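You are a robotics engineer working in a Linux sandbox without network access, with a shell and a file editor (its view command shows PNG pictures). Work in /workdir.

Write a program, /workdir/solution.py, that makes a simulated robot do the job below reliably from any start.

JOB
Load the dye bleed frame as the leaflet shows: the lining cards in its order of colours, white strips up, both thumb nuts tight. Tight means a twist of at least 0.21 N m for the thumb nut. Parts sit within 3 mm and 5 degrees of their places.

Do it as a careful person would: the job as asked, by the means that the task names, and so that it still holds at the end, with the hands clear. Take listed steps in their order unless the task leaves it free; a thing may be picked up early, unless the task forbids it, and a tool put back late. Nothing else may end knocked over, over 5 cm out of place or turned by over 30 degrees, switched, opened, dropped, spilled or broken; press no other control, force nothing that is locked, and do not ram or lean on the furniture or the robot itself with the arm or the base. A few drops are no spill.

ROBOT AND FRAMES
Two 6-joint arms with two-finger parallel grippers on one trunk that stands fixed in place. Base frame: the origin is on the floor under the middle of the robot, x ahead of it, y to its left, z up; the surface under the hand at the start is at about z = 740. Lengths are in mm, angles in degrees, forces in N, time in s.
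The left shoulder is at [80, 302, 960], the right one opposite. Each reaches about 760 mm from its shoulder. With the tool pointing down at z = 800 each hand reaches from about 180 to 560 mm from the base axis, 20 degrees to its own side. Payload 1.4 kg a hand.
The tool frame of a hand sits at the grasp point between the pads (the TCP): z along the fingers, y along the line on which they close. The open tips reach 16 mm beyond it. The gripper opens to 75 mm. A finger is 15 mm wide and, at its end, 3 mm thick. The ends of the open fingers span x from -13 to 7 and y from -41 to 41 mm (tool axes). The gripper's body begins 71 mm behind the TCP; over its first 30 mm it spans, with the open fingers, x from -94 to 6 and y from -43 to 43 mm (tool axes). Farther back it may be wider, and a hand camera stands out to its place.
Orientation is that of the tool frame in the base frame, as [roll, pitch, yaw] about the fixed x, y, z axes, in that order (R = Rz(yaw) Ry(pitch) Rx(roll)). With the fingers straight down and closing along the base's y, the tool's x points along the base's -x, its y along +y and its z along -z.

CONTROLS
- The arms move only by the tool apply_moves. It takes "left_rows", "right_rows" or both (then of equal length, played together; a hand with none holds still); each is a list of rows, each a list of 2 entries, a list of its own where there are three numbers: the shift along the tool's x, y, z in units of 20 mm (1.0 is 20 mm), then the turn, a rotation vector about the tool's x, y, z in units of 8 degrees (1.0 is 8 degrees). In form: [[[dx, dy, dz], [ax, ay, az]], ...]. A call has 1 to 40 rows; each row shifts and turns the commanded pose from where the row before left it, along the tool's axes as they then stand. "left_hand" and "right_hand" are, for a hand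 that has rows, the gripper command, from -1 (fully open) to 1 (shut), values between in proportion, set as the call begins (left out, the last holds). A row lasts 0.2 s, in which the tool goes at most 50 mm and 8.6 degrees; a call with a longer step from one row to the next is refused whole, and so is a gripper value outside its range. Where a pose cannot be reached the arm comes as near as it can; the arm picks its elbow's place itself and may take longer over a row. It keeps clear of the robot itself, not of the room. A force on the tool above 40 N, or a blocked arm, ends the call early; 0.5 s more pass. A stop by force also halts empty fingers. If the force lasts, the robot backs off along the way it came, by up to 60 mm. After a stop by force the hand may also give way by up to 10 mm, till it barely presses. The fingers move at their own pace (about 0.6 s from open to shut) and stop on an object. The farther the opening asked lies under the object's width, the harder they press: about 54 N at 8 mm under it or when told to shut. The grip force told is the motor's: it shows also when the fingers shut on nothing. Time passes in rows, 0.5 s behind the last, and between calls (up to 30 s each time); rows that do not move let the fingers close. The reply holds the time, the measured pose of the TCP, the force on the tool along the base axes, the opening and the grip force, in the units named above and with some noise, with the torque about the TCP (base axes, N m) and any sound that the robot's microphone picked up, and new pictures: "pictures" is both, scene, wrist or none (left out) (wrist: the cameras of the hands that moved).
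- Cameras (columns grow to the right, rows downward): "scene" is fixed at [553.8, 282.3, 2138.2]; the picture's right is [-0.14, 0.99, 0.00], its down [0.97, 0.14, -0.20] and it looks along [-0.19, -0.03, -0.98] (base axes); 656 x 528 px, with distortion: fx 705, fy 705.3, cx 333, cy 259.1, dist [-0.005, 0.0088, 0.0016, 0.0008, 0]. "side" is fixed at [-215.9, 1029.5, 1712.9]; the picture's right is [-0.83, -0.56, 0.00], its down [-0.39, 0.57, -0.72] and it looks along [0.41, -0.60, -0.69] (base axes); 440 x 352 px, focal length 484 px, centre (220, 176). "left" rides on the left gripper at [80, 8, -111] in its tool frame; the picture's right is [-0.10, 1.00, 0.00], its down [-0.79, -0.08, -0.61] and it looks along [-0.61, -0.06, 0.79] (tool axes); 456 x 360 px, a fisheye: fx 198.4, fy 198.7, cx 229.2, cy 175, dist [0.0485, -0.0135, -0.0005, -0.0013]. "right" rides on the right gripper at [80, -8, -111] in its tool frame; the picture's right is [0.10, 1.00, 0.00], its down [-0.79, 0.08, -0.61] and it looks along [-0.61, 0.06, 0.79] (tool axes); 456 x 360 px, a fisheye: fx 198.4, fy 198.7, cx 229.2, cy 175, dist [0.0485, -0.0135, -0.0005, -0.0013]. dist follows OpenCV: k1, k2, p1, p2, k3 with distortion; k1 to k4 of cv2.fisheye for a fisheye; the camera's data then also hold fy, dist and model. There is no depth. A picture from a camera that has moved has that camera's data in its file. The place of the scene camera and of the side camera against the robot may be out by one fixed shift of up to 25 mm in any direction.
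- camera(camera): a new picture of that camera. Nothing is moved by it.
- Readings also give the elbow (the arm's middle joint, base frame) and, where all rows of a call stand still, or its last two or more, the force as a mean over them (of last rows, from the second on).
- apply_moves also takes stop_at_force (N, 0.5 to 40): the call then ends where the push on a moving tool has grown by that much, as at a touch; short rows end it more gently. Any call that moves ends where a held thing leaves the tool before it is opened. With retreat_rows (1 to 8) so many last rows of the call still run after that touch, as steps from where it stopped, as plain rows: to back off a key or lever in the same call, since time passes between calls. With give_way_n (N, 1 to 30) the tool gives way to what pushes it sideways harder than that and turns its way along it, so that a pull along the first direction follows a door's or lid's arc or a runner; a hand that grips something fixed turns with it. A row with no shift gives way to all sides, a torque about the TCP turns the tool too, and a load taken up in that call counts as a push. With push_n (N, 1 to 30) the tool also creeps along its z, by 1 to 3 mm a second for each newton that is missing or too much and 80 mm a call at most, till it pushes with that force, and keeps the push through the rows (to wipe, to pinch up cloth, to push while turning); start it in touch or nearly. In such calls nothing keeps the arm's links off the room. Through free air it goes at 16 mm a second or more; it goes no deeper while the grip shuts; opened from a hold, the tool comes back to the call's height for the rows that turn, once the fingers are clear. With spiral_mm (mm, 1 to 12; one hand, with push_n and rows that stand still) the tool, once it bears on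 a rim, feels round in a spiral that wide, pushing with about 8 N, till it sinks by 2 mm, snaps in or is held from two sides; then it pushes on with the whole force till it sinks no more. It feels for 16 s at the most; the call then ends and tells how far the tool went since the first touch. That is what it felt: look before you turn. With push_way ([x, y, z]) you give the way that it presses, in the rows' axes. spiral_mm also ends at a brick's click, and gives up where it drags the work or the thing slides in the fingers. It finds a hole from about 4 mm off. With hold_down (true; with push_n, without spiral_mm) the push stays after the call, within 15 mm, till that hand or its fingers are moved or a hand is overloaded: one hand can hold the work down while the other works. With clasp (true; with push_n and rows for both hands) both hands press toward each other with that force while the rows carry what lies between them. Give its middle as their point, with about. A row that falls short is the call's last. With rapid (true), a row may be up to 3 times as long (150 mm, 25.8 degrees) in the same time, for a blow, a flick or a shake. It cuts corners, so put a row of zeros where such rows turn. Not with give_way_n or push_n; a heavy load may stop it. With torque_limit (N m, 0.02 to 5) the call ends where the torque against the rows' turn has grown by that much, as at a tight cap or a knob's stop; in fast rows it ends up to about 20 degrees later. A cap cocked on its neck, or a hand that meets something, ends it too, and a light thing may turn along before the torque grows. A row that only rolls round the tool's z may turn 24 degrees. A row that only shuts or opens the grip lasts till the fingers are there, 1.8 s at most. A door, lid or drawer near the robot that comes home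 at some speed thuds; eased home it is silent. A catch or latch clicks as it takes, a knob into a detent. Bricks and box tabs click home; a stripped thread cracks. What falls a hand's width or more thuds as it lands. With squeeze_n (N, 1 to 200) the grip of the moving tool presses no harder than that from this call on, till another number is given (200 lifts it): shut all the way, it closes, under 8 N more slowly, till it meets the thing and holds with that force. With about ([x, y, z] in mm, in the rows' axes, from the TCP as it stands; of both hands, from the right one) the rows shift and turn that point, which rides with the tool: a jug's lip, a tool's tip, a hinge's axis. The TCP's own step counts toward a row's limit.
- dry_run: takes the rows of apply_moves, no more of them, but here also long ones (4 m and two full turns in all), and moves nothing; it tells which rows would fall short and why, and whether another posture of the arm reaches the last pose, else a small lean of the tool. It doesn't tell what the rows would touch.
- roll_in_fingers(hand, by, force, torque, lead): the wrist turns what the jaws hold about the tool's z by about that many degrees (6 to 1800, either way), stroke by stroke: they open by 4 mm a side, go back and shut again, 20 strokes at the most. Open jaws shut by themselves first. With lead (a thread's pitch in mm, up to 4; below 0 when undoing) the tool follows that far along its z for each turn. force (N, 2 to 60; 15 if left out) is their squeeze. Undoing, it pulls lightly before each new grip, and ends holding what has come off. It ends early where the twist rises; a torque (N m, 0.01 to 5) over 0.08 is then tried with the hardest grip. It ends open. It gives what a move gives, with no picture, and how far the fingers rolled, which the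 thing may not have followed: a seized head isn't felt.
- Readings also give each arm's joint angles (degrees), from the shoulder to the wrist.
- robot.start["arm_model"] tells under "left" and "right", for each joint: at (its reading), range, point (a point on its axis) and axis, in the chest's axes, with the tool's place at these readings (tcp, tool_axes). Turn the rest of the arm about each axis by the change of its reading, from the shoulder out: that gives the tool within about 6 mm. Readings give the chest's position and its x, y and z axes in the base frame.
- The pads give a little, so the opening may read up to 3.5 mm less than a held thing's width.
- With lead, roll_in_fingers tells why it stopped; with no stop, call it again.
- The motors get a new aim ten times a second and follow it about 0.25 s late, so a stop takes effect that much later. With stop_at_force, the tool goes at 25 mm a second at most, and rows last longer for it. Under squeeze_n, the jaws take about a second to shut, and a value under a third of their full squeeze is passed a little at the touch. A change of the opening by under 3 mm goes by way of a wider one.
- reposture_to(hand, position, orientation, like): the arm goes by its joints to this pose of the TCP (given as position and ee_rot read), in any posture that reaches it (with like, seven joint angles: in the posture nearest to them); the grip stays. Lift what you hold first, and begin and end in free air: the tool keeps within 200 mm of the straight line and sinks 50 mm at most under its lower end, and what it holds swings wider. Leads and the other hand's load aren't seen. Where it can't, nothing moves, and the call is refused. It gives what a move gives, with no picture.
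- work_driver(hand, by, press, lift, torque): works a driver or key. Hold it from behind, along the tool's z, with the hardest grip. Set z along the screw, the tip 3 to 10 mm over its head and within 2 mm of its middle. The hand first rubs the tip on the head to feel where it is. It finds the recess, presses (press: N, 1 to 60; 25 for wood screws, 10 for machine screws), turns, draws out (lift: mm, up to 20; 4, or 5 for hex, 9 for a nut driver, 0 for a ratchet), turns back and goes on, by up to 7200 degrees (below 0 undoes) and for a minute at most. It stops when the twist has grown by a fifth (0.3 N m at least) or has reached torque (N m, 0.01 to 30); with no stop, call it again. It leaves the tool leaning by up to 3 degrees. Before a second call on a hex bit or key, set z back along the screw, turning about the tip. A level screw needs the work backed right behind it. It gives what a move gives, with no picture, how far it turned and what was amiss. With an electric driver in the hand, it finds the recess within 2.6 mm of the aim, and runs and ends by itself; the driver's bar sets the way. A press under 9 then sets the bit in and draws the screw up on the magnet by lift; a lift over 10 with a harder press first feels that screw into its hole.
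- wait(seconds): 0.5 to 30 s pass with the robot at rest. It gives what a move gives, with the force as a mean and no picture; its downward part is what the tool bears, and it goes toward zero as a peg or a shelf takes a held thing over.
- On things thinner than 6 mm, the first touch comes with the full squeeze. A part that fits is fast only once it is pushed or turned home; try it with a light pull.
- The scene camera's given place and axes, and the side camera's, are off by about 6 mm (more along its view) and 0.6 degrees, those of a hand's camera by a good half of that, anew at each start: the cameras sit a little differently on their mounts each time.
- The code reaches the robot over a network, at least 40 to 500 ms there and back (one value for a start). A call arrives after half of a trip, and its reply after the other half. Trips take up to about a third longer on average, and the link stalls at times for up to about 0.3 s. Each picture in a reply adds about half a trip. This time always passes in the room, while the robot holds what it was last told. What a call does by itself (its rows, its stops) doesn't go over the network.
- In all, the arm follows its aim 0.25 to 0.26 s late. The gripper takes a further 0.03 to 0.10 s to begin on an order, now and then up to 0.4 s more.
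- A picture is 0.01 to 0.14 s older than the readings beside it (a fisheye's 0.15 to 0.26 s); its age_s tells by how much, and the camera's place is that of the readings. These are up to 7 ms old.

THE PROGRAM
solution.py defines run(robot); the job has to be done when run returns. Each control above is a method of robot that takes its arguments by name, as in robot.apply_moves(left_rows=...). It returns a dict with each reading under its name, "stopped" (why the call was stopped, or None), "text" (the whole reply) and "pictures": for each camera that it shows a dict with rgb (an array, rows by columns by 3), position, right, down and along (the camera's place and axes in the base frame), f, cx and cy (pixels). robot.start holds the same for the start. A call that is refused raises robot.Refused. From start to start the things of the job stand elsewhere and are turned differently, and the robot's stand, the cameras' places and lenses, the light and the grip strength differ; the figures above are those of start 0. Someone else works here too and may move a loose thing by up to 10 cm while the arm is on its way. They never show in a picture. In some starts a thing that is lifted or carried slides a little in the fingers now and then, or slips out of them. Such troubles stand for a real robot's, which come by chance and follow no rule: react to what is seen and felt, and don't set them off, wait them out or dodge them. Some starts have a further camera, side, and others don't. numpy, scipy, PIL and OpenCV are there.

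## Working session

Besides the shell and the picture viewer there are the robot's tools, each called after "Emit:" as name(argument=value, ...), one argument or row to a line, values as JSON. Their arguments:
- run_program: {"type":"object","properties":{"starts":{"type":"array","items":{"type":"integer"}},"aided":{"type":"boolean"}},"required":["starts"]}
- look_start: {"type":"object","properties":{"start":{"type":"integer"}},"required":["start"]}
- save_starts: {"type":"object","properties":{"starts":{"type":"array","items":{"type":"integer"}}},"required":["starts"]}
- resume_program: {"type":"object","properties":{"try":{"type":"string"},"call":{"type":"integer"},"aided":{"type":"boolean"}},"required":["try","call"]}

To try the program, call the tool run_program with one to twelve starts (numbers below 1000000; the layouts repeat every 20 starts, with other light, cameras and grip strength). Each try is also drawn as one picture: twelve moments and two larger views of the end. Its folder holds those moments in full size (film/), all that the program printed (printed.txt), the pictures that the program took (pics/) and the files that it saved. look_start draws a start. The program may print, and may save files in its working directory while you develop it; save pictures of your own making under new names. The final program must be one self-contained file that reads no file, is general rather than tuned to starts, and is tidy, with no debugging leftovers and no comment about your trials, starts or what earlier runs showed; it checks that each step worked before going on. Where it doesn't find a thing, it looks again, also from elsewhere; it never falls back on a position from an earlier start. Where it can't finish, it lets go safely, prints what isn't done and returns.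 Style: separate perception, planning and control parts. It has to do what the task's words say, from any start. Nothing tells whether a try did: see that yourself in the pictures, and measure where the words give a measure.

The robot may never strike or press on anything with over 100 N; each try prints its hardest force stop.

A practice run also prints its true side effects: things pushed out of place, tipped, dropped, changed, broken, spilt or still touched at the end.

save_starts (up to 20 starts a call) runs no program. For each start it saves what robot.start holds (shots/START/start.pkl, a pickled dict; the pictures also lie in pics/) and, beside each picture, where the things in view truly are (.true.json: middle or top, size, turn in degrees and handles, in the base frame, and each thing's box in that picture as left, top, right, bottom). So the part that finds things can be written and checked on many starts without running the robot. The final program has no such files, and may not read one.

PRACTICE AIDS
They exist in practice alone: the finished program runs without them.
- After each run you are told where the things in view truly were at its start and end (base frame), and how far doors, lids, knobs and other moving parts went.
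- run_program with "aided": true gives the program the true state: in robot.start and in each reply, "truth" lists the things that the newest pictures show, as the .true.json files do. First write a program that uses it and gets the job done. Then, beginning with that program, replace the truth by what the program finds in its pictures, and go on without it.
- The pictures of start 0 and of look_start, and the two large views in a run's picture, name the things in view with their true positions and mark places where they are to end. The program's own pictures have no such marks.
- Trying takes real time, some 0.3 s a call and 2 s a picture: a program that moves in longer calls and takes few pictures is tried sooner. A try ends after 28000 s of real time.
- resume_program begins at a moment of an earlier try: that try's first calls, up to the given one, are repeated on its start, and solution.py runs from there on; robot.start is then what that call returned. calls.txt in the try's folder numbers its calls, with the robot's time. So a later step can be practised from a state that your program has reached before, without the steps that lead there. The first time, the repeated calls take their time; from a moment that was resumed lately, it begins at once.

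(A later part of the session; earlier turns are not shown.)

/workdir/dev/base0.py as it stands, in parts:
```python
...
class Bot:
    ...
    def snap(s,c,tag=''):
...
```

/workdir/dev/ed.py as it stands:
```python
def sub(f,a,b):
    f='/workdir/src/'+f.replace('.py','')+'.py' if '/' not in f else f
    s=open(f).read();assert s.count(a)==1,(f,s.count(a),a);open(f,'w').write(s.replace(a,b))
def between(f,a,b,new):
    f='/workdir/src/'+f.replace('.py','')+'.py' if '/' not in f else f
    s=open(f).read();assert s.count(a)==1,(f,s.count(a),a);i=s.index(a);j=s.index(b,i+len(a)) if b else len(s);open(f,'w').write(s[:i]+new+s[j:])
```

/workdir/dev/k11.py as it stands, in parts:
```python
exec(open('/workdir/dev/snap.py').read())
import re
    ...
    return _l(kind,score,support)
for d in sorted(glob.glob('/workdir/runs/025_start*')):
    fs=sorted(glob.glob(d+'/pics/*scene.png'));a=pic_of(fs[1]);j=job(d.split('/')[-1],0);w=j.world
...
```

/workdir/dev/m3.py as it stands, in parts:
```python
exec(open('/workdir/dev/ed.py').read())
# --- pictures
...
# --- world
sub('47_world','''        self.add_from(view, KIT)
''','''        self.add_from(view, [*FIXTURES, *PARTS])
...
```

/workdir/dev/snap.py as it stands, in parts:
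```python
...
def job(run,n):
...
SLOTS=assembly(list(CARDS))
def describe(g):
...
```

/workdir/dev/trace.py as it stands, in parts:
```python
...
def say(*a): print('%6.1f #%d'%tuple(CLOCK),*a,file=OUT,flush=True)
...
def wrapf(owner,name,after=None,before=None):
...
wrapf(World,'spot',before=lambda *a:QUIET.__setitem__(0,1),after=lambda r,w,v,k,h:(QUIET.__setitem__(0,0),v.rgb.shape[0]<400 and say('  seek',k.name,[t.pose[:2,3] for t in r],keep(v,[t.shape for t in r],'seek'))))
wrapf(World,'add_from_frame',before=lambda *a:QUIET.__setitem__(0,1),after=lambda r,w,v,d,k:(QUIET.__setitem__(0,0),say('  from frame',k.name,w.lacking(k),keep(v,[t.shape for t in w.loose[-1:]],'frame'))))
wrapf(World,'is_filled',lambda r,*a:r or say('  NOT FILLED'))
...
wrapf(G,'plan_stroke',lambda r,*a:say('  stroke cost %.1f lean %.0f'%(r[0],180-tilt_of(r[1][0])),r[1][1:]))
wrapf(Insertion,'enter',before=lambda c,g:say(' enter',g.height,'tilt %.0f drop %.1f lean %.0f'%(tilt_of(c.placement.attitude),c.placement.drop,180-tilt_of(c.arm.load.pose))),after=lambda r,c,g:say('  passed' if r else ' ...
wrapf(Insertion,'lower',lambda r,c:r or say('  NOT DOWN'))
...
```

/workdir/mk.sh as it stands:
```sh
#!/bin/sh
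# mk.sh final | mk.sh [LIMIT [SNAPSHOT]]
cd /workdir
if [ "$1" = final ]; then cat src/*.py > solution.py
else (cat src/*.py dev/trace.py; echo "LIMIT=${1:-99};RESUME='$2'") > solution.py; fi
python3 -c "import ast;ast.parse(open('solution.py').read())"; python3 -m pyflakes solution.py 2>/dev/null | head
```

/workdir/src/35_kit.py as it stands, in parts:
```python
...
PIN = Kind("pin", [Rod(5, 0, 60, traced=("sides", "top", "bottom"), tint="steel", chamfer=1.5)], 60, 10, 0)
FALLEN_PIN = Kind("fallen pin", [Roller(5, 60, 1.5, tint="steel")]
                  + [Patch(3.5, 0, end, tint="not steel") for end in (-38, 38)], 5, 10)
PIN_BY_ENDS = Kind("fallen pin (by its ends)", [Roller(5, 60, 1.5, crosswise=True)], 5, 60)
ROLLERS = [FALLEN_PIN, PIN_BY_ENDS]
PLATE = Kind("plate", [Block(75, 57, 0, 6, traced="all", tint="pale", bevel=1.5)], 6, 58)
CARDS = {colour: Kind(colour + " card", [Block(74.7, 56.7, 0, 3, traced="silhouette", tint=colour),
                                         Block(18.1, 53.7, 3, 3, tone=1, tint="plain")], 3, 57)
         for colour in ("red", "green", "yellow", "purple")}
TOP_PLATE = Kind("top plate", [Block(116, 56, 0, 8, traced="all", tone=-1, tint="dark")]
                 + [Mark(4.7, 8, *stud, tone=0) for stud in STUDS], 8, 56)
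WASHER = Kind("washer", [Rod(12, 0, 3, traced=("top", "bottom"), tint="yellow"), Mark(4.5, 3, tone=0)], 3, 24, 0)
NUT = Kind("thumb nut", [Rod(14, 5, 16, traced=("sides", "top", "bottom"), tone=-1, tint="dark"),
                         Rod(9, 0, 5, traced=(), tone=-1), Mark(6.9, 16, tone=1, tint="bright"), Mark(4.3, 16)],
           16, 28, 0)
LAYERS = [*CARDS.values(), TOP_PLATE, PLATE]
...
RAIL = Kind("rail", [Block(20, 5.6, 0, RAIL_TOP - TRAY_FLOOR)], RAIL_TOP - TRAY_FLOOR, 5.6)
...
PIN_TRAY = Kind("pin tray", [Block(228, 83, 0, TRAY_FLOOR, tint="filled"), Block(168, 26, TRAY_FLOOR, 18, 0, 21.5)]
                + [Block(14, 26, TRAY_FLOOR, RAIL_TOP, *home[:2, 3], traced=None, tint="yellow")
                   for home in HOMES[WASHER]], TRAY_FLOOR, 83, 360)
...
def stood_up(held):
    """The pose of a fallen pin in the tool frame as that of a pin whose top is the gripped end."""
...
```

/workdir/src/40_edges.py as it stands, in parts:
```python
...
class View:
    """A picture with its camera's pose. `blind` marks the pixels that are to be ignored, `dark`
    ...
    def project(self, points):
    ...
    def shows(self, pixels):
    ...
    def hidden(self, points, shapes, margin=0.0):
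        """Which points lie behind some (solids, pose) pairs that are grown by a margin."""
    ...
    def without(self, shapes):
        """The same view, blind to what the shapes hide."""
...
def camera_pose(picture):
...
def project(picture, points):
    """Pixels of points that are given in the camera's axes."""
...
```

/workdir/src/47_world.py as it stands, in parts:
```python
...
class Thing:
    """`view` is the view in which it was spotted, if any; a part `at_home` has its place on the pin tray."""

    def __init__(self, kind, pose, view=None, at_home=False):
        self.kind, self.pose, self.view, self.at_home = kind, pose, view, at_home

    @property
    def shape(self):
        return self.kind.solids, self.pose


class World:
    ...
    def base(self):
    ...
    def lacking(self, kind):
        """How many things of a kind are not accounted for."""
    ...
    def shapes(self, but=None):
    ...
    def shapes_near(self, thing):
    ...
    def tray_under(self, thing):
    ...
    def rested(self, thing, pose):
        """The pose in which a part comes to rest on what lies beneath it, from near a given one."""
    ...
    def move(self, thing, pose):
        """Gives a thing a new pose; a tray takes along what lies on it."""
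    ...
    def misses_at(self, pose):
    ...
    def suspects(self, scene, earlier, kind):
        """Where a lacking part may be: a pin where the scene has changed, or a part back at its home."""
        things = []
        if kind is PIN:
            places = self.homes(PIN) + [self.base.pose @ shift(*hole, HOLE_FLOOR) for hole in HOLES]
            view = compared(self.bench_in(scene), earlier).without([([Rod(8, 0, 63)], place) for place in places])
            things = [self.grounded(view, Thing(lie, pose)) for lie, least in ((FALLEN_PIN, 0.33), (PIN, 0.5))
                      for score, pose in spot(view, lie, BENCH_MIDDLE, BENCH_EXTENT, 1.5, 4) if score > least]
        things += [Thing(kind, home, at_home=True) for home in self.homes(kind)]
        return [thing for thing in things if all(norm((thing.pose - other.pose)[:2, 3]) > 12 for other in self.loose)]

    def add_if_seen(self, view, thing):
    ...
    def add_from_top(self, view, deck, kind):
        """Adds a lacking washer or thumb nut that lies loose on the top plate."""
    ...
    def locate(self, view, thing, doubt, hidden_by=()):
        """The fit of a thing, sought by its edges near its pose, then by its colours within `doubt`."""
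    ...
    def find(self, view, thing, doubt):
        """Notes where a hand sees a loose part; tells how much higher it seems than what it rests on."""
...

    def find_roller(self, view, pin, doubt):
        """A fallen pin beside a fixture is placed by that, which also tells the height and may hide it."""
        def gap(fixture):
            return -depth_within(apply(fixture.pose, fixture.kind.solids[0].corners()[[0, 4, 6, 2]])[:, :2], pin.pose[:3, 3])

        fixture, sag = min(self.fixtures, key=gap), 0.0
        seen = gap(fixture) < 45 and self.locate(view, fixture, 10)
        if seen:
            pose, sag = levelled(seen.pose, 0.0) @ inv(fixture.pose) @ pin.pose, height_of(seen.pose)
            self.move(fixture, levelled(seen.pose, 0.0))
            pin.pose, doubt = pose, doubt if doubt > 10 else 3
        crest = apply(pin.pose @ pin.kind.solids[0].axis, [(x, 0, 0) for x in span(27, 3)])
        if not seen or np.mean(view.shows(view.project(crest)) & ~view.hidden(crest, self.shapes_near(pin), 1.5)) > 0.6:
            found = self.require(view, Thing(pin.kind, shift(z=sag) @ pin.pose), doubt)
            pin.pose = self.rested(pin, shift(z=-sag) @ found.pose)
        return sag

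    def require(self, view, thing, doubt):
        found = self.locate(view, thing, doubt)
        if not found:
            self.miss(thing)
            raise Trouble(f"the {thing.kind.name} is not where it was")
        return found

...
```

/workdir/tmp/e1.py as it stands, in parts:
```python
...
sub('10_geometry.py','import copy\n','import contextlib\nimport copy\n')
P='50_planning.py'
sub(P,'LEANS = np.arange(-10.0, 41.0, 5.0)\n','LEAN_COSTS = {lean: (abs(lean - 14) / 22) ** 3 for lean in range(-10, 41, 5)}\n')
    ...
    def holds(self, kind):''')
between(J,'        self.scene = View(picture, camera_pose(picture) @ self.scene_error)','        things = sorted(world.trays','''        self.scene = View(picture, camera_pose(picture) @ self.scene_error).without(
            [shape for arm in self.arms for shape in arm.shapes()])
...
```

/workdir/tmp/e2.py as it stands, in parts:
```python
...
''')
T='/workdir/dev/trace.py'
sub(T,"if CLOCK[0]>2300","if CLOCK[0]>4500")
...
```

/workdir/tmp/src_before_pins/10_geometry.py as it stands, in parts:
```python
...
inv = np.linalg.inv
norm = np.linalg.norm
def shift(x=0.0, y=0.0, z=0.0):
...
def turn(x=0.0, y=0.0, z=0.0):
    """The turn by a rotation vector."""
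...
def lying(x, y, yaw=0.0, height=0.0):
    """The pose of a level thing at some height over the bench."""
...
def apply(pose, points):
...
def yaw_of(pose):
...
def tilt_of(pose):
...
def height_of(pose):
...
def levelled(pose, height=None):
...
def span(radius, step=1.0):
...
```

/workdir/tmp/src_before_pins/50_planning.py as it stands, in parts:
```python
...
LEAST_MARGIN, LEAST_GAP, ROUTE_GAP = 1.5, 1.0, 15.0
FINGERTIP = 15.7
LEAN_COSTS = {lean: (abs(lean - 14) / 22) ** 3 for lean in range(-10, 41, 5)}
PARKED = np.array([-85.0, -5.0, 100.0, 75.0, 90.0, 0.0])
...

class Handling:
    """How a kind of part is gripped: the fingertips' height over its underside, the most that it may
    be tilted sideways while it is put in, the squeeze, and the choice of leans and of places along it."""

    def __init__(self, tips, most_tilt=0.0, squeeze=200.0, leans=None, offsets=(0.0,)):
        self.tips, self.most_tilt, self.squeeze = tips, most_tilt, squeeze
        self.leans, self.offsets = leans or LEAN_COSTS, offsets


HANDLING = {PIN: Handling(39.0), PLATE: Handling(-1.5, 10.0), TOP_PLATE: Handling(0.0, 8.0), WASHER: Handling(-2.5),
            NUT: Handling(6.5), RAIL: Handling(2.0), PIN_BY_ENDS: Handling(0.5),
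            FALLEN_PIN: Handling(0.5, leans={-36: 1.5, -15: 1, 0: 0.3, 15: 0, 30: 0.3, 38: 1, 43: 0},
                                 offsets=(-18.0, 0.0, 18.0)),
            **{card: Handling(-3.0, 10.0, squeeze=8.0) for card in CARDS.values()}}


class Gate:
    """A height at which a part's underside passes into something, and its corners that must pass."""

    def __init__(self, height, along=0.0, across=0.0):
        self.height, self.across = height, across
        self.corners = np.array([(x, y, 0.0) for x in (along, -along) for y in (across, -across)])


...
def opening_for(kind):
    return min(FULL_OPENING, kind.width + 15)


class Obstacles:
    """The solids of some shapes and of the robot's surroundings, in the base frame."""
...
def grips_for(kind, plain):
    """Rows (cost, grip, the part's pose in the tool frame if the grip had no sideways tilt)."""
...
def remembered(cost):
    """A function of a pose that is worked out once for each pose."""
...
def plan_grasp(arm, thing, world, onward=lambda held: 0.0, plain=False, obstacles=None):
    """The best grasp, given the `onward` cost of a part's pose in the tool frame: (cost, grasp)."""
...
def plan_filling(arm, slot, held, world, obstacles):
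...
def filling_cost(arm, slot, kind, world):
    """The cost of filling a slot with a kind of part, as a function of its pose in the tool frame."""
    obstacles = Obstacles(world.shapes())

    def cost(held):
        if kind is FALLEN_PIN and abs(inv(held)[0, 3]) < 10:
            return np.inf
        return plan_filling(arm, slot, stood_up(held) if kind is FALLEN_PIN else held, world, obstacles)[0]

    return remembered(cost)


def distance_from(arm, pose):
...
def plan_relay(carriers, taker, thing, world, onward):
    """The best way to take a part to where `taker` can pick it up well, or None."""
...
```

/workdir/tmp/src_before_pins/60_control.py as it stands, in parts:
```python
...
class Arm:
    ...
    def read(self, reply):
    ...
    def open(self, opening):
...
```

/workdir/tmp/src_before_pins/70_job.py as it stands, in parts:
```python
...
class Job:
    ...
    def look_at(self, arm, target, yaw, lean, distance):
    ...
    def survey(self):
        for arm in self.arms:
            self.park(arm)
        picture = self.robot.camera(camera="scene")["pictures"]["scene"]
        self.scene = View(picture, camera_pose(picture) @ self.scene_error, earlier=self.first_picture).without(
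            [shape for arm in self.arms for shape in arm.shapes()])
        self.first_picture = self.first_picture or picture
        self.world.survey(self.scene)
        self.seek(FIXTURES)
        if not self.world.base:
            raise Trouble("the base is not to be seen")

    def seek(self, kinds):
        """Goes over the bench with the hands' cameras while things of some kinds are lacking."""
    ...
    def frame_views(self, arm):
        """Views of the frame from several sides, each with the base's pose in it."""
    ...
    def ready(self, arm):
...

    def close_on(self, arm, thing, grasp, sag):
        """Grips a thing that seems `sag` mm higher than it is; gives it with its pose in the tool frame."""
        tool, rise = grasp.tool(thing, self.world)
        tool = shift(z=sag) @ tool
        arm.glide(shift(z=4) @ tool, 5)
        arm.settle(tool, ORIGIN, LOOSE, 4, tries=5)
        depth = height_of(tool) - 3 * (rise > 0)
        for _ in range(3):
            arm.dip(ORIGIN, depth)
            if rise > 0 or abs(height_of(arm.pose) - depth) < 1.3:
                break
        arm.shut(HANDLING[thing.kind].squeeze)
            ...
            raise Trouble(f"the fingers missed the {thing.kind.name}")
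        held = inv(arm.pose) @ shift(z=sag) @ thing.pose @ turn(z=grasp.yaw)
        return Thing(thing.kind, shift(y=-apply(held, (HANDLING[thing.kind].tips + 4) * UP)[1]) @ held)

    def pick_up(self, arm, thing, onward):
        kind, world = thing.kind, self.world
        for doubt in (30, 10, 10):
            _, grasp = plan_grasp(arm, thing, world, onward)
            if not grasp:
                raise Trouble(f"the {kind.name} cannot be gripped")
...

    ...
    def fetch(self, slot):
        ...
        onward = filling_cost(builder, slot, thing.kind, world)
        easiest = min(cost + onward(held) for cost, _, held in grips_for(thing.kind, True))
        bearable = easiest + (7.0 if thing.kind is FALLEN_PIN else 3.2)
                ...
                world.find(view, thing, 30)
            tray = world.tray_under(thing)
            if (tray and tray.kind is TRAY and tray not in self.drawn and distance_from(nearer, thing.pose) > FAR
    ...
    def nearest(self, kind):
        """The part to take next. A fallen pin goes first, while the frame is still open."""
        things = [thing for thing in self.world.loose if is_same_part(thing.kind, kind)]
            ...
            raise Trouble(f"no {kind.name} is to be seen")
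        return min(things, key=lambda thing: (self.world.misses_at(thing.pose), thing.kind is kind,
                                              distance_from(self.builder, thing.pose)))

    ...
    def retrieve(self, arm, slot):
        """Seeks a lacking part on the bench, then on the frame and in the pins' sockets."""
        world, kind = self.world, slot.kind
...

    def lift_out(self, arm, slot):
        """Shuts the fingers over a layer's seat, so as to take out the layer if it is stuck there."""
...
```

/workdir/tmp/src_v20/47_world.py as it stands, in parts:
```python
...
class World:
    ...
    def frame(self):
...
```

```bash
cd /workdir && cat > dev/m4.py <<'E'
exec(open('/workdir/dev/ed.py').read())
between('47_world','''    def find_roller(''','''    def require(''','''    def find_roller(self, view, pin, doubt):
        """A fallen pin beside a fixture is placed by that, which also tells the height and may hide it."""
        def gap(fixture):
            return np.max(np.abs(apply(inv(fixture.pose), pin.pose[:3, 3])[:2]) - fixture.kind.solids[0].high[:2])

        fixture, sag = min(self.fixtures, key=gap), 0.0
        seen = gap(fixture) < 45 and self.locate(view, fixture, 10)
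        if seen:
            pose, sag = levelled(seen.pose, 0.0) @ inv(fixture.pose) @ pin.pose, height_of(seen.pose)
            self.move(fixture, levelled(seen.pose, 0.0))
            pin.pose, doubt = pose, doubt if doubt > 10 else 3
            view = View(view.picture, shift(z=-sag) @ view.pose, view.blind)
        axis = apply(pin.pose @ pin.kind.solids[0].axis, np.outer(span(27, 3), [1, 0, 0]))
        if not seen or np.mean(view.shows(view.project(axis)) & ~view.hidden(axis, self.shapes_near(pin), 1.5)) > 0.6:
            pin.pose = self.rested(pin, self.require(view, pin, doubt).pose)
        return sag

''')
sub('47_world','''        return [thing for thing in things if all(norm((thing.pose - other.pose)[:2, 3]) > 12 for other in self.loose)]''',
'''        return [thing for thing in things if self.misses_at(thing.pose) < 3
                and all(norm((thing.pose - other.pose)[:2, 3]) > 12 for other in self.loose)]''')
# --- planning
between('50_planning','''class Handling:''','''class Gate''','''class Handling:
    """How a kind of part is gripped: the fingertips' height over its underside, the most that it may
    be tilted sideways while it is put in, the squeeze, how much wider than it the fingers open, and
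    the choice of leans and of places along it."""

    def __init__(self, tips, most_tilt=0.0, squeeze=200.0, spare=15.0, leans=None, offsets=(0.0,)):
        self.tips, self.most_tilt, self.squeeze, self.spare = tips, most_tilt, squeeze, spare
        self.leans, self.offsets = leans or LEAN_COSTS, offsets


HANDLING = {PIN: Handling(39.0), PLATE: Handling(-1.5, 10.0), TOP_PLATE: Handling(0.0, 8.0), WASHER: Handling(-2.5),
            NUT: Handling(6.5), RAIL: Handling(2.0),
            PIN_BY_ENDS: Handling(-0.5, leans={-20: 1.5, -10: 1, 0: 0.5, 15: 0.5, 30: 1}, offsets=span(4.5, 1.5)),
            FALLEN_PIN: Handling(-0.5, spare=9.0, leans={-30: 1.5, -15: 1, 0: 0.3, 15: 0, 30: 0.6, 43: 2},
                                 offsets=(-22.0, -18.0, -9.0, 0.0, 9.0, 22.0)),
            **{card: Handling(-3.0, 10.0, squeeze=8.0) for card in CARDS.values()}}


''')
sub('50_planning','kind.width + 15)','kind.width + HANDLING[kind].spare)')
between('50_planning','''        if kind is FALLEN_PIN and abs(inv''','''    return remembered(cost)''','''        if kind is FALLEN_PIN:
            if abs(inv(held)[0, 3]) < 15 or tilt_of(stood_up(held)) < 180 - MOST_LEAN:
                return np.inf
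            held = stood_up(held)
        return plan_filling(arm, slot, held, world, obstacles)[0]

''')
sub('50_planning','''FINGERTIP = 15.7
''','''FINGERTIP, MOST_LEAN = 15.7, 50.0
''')
# --- job
sub('70_job','''camera_pose(picture) @ self.scene_error, earlier=self.first_picture).without(''','''camera_pose(picture) @ self.scene_error).without(''')
sub('70_job','''    @property
    def builder(self):
        return min(self.arms, key=lambda arm: distance_from(arm, self.world.base.pose))
''','''    def look_over(self, arm, thing):
        """A close view of a part; a fallen pin is best seen from straight above."""
        return self.look_at(arm, thing.pose[:3, 3], 0, -15 if thing.kind in ROLLERS else 5, 90)

    def nearer_arm(self, thing):
        return min(self.arms, key=lambda arm: distance_from(arm, thing.pose))

    @property
    def builder(self):
        return self.nearer_arm(self.world.base)
''')
sub('70_job','''        held = inv(arm.pose) @ shift(z=sag)''','''        if rise > 0:
            sag += np.clip(height_of(arm.pose) - height_of(tool), -3, 3)
        held = inv(arm.pose) @ shift(z=sag)''')
sub('70_job','''        kind, world = thing.kind, self.world
        for doubt in (30, 10, 10):
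''','''        kind, world = thing.kind, self.world
        inspected = kind in ROLLERS and self.inspect(arm, thing)
        for doubt in (10 if inspected else 30, 10, 10):
''')
sub('70_job','''    def close_on(self''','''    def inspect(self, arm, thing):
        """Finds a part with a hand's camera, if that gets there."""
        view = self.look_over(arm, thing)
        if view:
            self.world.find(view, thing, 30)
        return bool(view)

    def close_on(self''')
between('70_job','''        easiest = min(cost + onward(held)''','''            tray = world.tray_under(thing)''','''        bearable = min(cost + onward(held) for cost, _, held in grips_for(thing.kind, True)) + 3.2
        if plan_grasp(builder, thing, world, onward)[0] > bearable:
            nearer = self.ready(self.nearer_arm(thing))
            self.inspect(nearer, thing)
''')
sub('70_job','''A fallen pin goes first, while the frame is still open."""''','''A stray one goes first, while the frame is still open."""''')
sub('70_job','''thing.kind is kind,
                                              distance''','''thing.at_home,
                                              distance''')
between('70_job','''        """Seeks a lacking part on the bench, then''','''    def lift_out''','''        """Seeks a lacking part in the likely places, all over the bench and on the frame."""
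        world, kind = self.world, slot.kind
        for thing in world.suspects(self.scene, self.first_picture, kind):
            view = world.lacking(kind) and self.look_over(self.ready(self.nearer_arm(thing)), thing)
            if view:
                world.add_if_seen(view, thing)
        self.seek([FALLEN_PIN if kind is PIN else kind])
        if world.lacking(kind) and kind in LAYERS:
            self.lift_out(arm, slot)
        elif world.lacking(kind) and kind is not PIN:
            for view, deck in self.frame_views(arm):
                world.add_from_top(view, deck, kind)

''')
sub('/workdir/dev/trace.py',"wrapf(World,'add_from_frame'","wrapf(World,'suspects',lambda r,*a:say('  suspects',[(t.kind.name,t.pose[:3,3].round(),round(yaw_of(t.pose)),round(tilt_of(t.pose))) for t in r]))\nwrapf(World,'add_from_top'")
E
python3 dev/m4.py && ./mk.sh final && cat > dev/k12.py <<'E'
# planning for pins lying about
exec(open('/workdir/dev/snap.py').read())
rng=np.random.default_rng(int(sys.argv[1]))
runs=sorted(glob.glob('/workdir/runs/025_start*'))
for n in range(int(sys.argv[2])):
    d=runs[rng.integers(12)];j=job(d.split('/')[-1],0);w=j.world;b=j.builder
    pins=[t for t in w.loose if t.kind is PIN];k=rng.integers(4);pins.sort(key=lambda t:distance_from(b,t.pose))
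    for t in pins[:k+1]: w.loose.remove(t)
    w.built=[(PIN,s.seat) for s in SLOTS[:k]];slot=SLOTS[k];tray=[t for t in w.fixtures if t.kind is PIN_TRAY][0]
    O=Obstacles(w.shapes());axis=np.array([(x,0,5,4.8) for x in span(25,5)])
    while True:
        mode=rng.integers(4)
        if mode<2:
            f=[w.base,tray][mode];h=f.kind.solids[0].high;
            if rng.random()<.6: P=f.pose@shift(rng.uniform(-1,1)*h[0],rng.choice([-1,1])*(h[1]+5+rng.exponential(2)))@turn(z=rng.normal(0,2))
            else: P=f.pose@shift(rng.choice([-1,1])*(h[0]+5+rng.exponential(2)),rng.uniform(-1,1)*h[1])@turn(z=90+rng.normal(0,2))
            if norm((P-(w.base.pose+tray.pose)/2)[:2,3])>110: continue
        else:
            a=rng.random();P=lying(*(a*pins[k].pose[:2,3]+(1-a)*w.base.pose[:2,3]+rng.normal(0,25,2)),rng.uniform(0,180))
        t=Thing(FALLEN_PIN,P);t.pose=w.rested(t,P)
        if O.gap(axis,t.pose)>-1.5 and tilt_of(t.pose)<30: break
    w.loose.append(t);t0=time.time();on=filling_cost(b,slot,FALLEN_PIN,w)
    bear=min(c+on(h) for c,_,h in grips_for(FALLEN_PIN,True))+3.2
    c=plan_grasp(b,t,w,on)[0];r=plan_relay([b],b,t,w,on)
    g=r and plan_grasp(b,Thing(r.kind,r.pose),w,r.onward,obstacles=Obstacles(w.shapes(but=t)))[1]
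    print(d[-4:],k,['base','tray','free','free'][mode],t.pose[:3,3].round(),'tilt %.0f'%tilt_of(t.pose),'direct %.1f/%.1f'%(c,bear),'relay',r and ('%.1f'%r.cost,r.kind.name[-5:],describe(g),len(r.places)),'%.0fs'%(time.time()-t0),flush=True)
E
(python3 dev/k12.py 1 20 > tmp/o1 & python3 dev/k12.py 2 20 > tmp/o2; wait; cat tmp/o1 tmp/o2)
```

```text
2005 2 free [409. 160. 740.] tilt 0 direct inf/6.1 relay None 1s
2019 1 free [499. 261. 758.] tilt 0 direct 4.4/6.2 relay ('5.1', 'n pin', 'yaw 180 lean 0 side 0 off 23', 25) 1s
2008 3 base [424.  89. 740.] tilt 0 direct inf/10.7 relay ('8.0', 'ends)', 'yaw 180 lean 30 side 0 off -8', 25) 1s
2003 1 free [518. 297. 758.] tilt 0 direct inf/6.6 relay ('6.2', 'n pin', 'yaw 0 lean 15 side 0 off 21', 25) 1s
2005 3 free [350. 133. 740.] tilt 0 direct inf/10.2 relay ('6.4', 'n pin', 'yaw 0 lean 15 side 0 off -10', 25) 1s
2008 3 free [504. 112. 758.] tilt 0 direct inf/10.7 relay ('7.6', 'n pin', 'yaw 0 lean 15 side 0 off -10', 25) 1s
2019 2 free [563. 261. 758.] tilt 0 direct 4.1/6.2 relay ('4.9', 'n pin', 'yaw 180 lean 0 side 0 off 10', 25) 1s
2014 3 base [417. 315. 740.] tilt 0 direct inf/7.2 relay None 1s
2000 0 free [406. 303. 740.] tilt 0 direct inf/6.1 relay ('5.6', 'ends)', 'yaw 180 lean 30 side 0 off -8', 25) 1s
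2001 0 free [506. 328. 758.] tilt 0 direct inf/6.2 relay ('4.6', 'n pin', 'yaw 0 lean 15 side 0 off -19', 25) 1s
2004 2 free [515. 146. 740.] tilt 0 direct 5.6/6.7 relay ('4.4', 'n pin', 'yaw 180 lean 15 side 0 off -1', 25) 1s
2008 0 free [417. 247. 750.] tilt 20 direct inf/6.2 relay ('3.9', 'n pin', 'yaw 180 lean 15 side 0 off -1', 25) 1s
2003 1 tray [440. 191. 740.] tilt 0 direct inf/6.6 relay ('5.3', 'ends)', 'yaw 0 lean 0 side 0 off 6', 25) 1s
2001 3 free [578. 328. 758.] tilt 0 direct inf/10.7 relay ('7.5', 'n pin', 'yaw 0 lean 15 side 0 off -10', 25) 1s
2018 2 free [ 411. -229.  740.] tilt 0 direct inf/6.3 relay None 1s
2004 2 free [535. 216. 751.] tilt 22 direct inf/6.7 relay ('4.4', 'n pin', 'yaw 0 lean 15 side 0 off -1', 25) 1s
2005 3 free [500. 107. 758.] tilt 0 direct inf/10.2 relay ('7.7', 'n pin', 'yaw 180 lean 15 side 0 off -23', 25) 1s
2003 0 free [446. 291. 740.] tilt 0 direct inf/6.2 relay ('4.5', 'n pin', 'yaw 180 lean 15 side 0 off 8', 25) 1s
2005 2 free [295. 167. 758.] tilt 0 direct inf/6.1 relay ('4.2', 'n pin', 'yaw 0 lean 0 side 0 off 1', 25) 1s
2001 2 free [514. 294. 758.] tilt 0 direct 3.8/6.2 relay ('4.5', 'n pin', 'yaw 0 lean 15 side 0 off -10', 25) 1s
2018 1 base [ 450. -281.  740.] tilt 0 direct inf/6.4 relay ('6.9', 'ends)', 'yaw 0 lean 0 side 0 off 6', 25) 1s
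2019 0 base [511. 238. 740.] tilt 0 direct inf/6.2 relay ('5.1', 'ends)', 'yaw 0 lean 0 side 0 off 6', 25) 1s
2005 3 free [378. 150. 740.] tilt 0 direct inf/10.2 relay ('6.7', 'n pin', 'yaw 180 lean 15 side 0 off 21', 25) 1s
2011 3 free [467. 306. 758.] tilt 0 direct 8.4/8.6 relay ('8.5', 'n pin', 'yaw 0 lean -15 side 0 off 25', 25) 1s
2014 2 free [407. 258. 740.] tilt 0 direct 5.1/6.2 relay ('4.2', 'n pin', 'yaw 180 lean 15 side 0 off -1', 25) 1s
2005 3 base [413. 136. 740.] tilt 0 direct inf/10.2 relay None 1s
2008 0 free [444. 219. 740.] tilt 0 direct 5.1/6.2 relay ('4.0', 'n pin', 'yaw 0 lean 15 side 0 off -1', 25) 1s
2011 2 free [411. 249. 740.] tilt 0 direct 5.0/6.2 relay ('4.3', 'n pin', 'yaw 0 lean 15 side 0 off -1', 25) 1s
2019 0 free [564. 294. 758.] tilt 0 direct inf/6.2 relay ('4.9', 'n pin', 'yaw 0 lean 15 side 0 off -1', 25) 1s
2019 3 free [428. 217. 740.] tilt 0 direct 7.4/6.6 relay ('5.8', 'ends)', 'yaw 180 lean 15 side 0 off 3', 25) 1s
2003 1 free [481. 308. 758.] tilt 0 direct inf/6.6 relay ('7.3', 'n pin', 'yaw 180 lean 15 side 0 off -1', 25) 1s
2001 0 free [495. 231. 740.] tilt 0 direct 4.4/6.2 relay ('3.9', 'n pin', 'yaw 0 lean 15 side 0 off -1', 25) 1s
2001 2 free [466. 282. 749.] tilt 18 direct 6.1/6.2 relay ('4.5', 'n pin', 'yaw 180 lean 30 side 0 off -4', 25) 1s
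2018 3 free [ 457. -231.  758.] tilt 0 direct inf/6.3 relay ('5.9', 'ends)', 'yaw 180 lean 15 side 0 off -3', 25) 1s
2008 1 free [370. 228. 758.] tilt 0 direct 7.4/6.6 relay ('7.5', 'n pin', 'yaw 180 lean 15 side 0 off -1', 25) 1s
2001 2 free [472. 351. 752.] tilt 17 direct inf/6.2 relay ('4.9', 'n pin', 'yaw 0 lean 0 side 0 off 1', 25) 1s
2002 0 free [481. 244. 758.] tilt 0 direct inf/6.2 relay ('5.3', 'n pin', 'yaw 0 lean 15 side 0 off 8', 25) 1s
2014 1 free [395. 314. 740.] tilt 0 direct 7.2/6.4 relay ('5.4', 'n pin', 'yaw 0 lean 15 side 0 off -1', 25) 1s
2018 2 free [ 371. -232.  740.] tilt 0 direct inf/6.3 relay ('4.2', 'n pin', 'yaw 0 lean 15 side 0 off -1', 25) 1s
2010 3 free [423. 228. 758.] tilt 0 direct 4.9/6.4 relay ('5.8', 'n pin', 'yaw 180 lean 0 side 0 off 23', 25) 1s
```

```bash
cd /workdir; ls; ls src dev runs | head -150; wc -l src/*; cat mk.sh; cat dev/pindrop.py
```

```text
dev
mk.sh
pics
runs
shots
solution.py
src
start0
tmp
dev:
an1.py
an2.py
an3.py
an4.py
an5.py
an6.py
an7.py
an8.py
base0.py
c1.py
c10.py
c11.py
c12.py
c2.py
c3.py
c4.py
c5.py
c6.py
c7.py
c8.py
c9.py
cam0.py
caught.py
d9.py
drops.py
e1.py
e2.py
e3.py
e4.py
ed.py
f1.py
f2.py
fit0.py
fits.py
g1.py
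g2.py
h1.py
h2.py
h3.py
h4.py
h5.py
h6.py
k1.py
k10.py
k11.py
k12.py
k2.py
k3.py
k4.py
k5.py
k6.py
k7.py
k8.py
k9.py
kin1.py
lib.py
lint.py
m1.py
m2.py
m3.py
m4.py
mont.py
p1.py
p2.py
p3.py
pindrop.py
plan1.py
plan2.py
q1.py
q10.py
q2.py
q3.py
q4.py
q5.py
q6.py
q7.py
q8.py
q9.py
s1.py
s2.py
s3.py
snap.py
t1.py
t2.py
t3.py
t4.py
t5.py
t6.py
trace.py
v.py
x0.py
x1.py
x2.py
x3.py
x4.py
x5.py
x6.py

runs:
002_start1
003_start0
005_start0
005_start10
005_start2
006_start0
007_start0
008_start0
009_start0
010_start0
011_start0
011_start3
012_start0
012_start3
013_start0
013_start20
013_start40
013_start60
014_start0
015_start20
016_start0
017_start0
017_start10
018_start0
018_start10
018_start15
018_start2
019_start0
019_start10
019_start11
019_start14
019_start15
019_start17
019_start18
019_start2
020_start1000
020_start1002
020_start1005
020_start1008
020_start1010
020_start1011
020_start1012
020_start1013
020_start1014
020_start1015
020_start1017
020_start1018
022_start1
022_start12
022_start13
    83 src/10_geometry.py
    77 src/20_arm_model.py
   156 src/30_solids.py
    67 src/35_kit.py
   229 src/40_edges.py
   116 src/42_spotting.py
    81 src/45_calibration.py
   411 src/47_world.py
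   392 src/50_planning.py
   196 src/60_control.py
   173 src/65_insertion.py
   425 src/70_job.py
  2406 total
#!/bin/sh
# mk.sh final | mk.sh [LIMIT [SNAPSHOT]]
cd /workdir
if [ "$1" = final ]; then cat src/*.py > solution.py
else (cat src/*.py dev/trace.py; echo "LIMIT=${1:-99};RESUME='$2'") > solution.py; fi
python3 -c "import ast;ast.parse(open('solution.py').read())"; python3 -m pyflakes solution.py 2>/dev/null | head


# ---- harness: drop pins on their way
DROP=dict(armed=False,done=set(),rng=None)
def _arm_drop(j,arm,slot,bias):
    n=len(j.world.built)
    if slot.kind is PIN and n in (0,2,3) and n not in DROP['done']: DROP['done'].add(n);DROP['armed']=True
wrapf(Job,'approach',before=_arm_drop)
_follow=Arm.follow
def follow(s,path,in_touch=False):
    if DROP['armed'] and s.load:
        DROP['armed']=False
        rng=DROP['rng']=DROP['rng'] or np.random.default_rng(int(abs(s.joints.sum())*1e4)%100000)
        k=max(1,int(len(path)*rng.uniform(0.15,1.0)));_follow(s,path[:k]);say('DROP at',s.load_shape[1][:3,3])
        s.open(s.opening+6);s.shut(200);raise Trouble('dropped on purpose')
    _follow(s,path,in_touch)
Arm.follow=follow
MAXT=16
def _truth_pins(j):
    T=j.arms[0].robot.camera(camera='scene').get('truth') or [];T=T['things'] if isinstance(T,dict) else T
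    say('   true pins',[(t['centre'],t['yaw'],t['tilt']) for t in T if 'pin' in t['name'] and t['tilt']>8],'est',[(t.pose[:3,3].round().tolist(),round(yaw_of(t.pose)),round(tilt_of(t.pose))) for t in j.world.loose if t.kind is FALLEN_PIN])
wrapf(Job,'survey',lambda r,j:DROP['done'] and _truth_pins(j))
```

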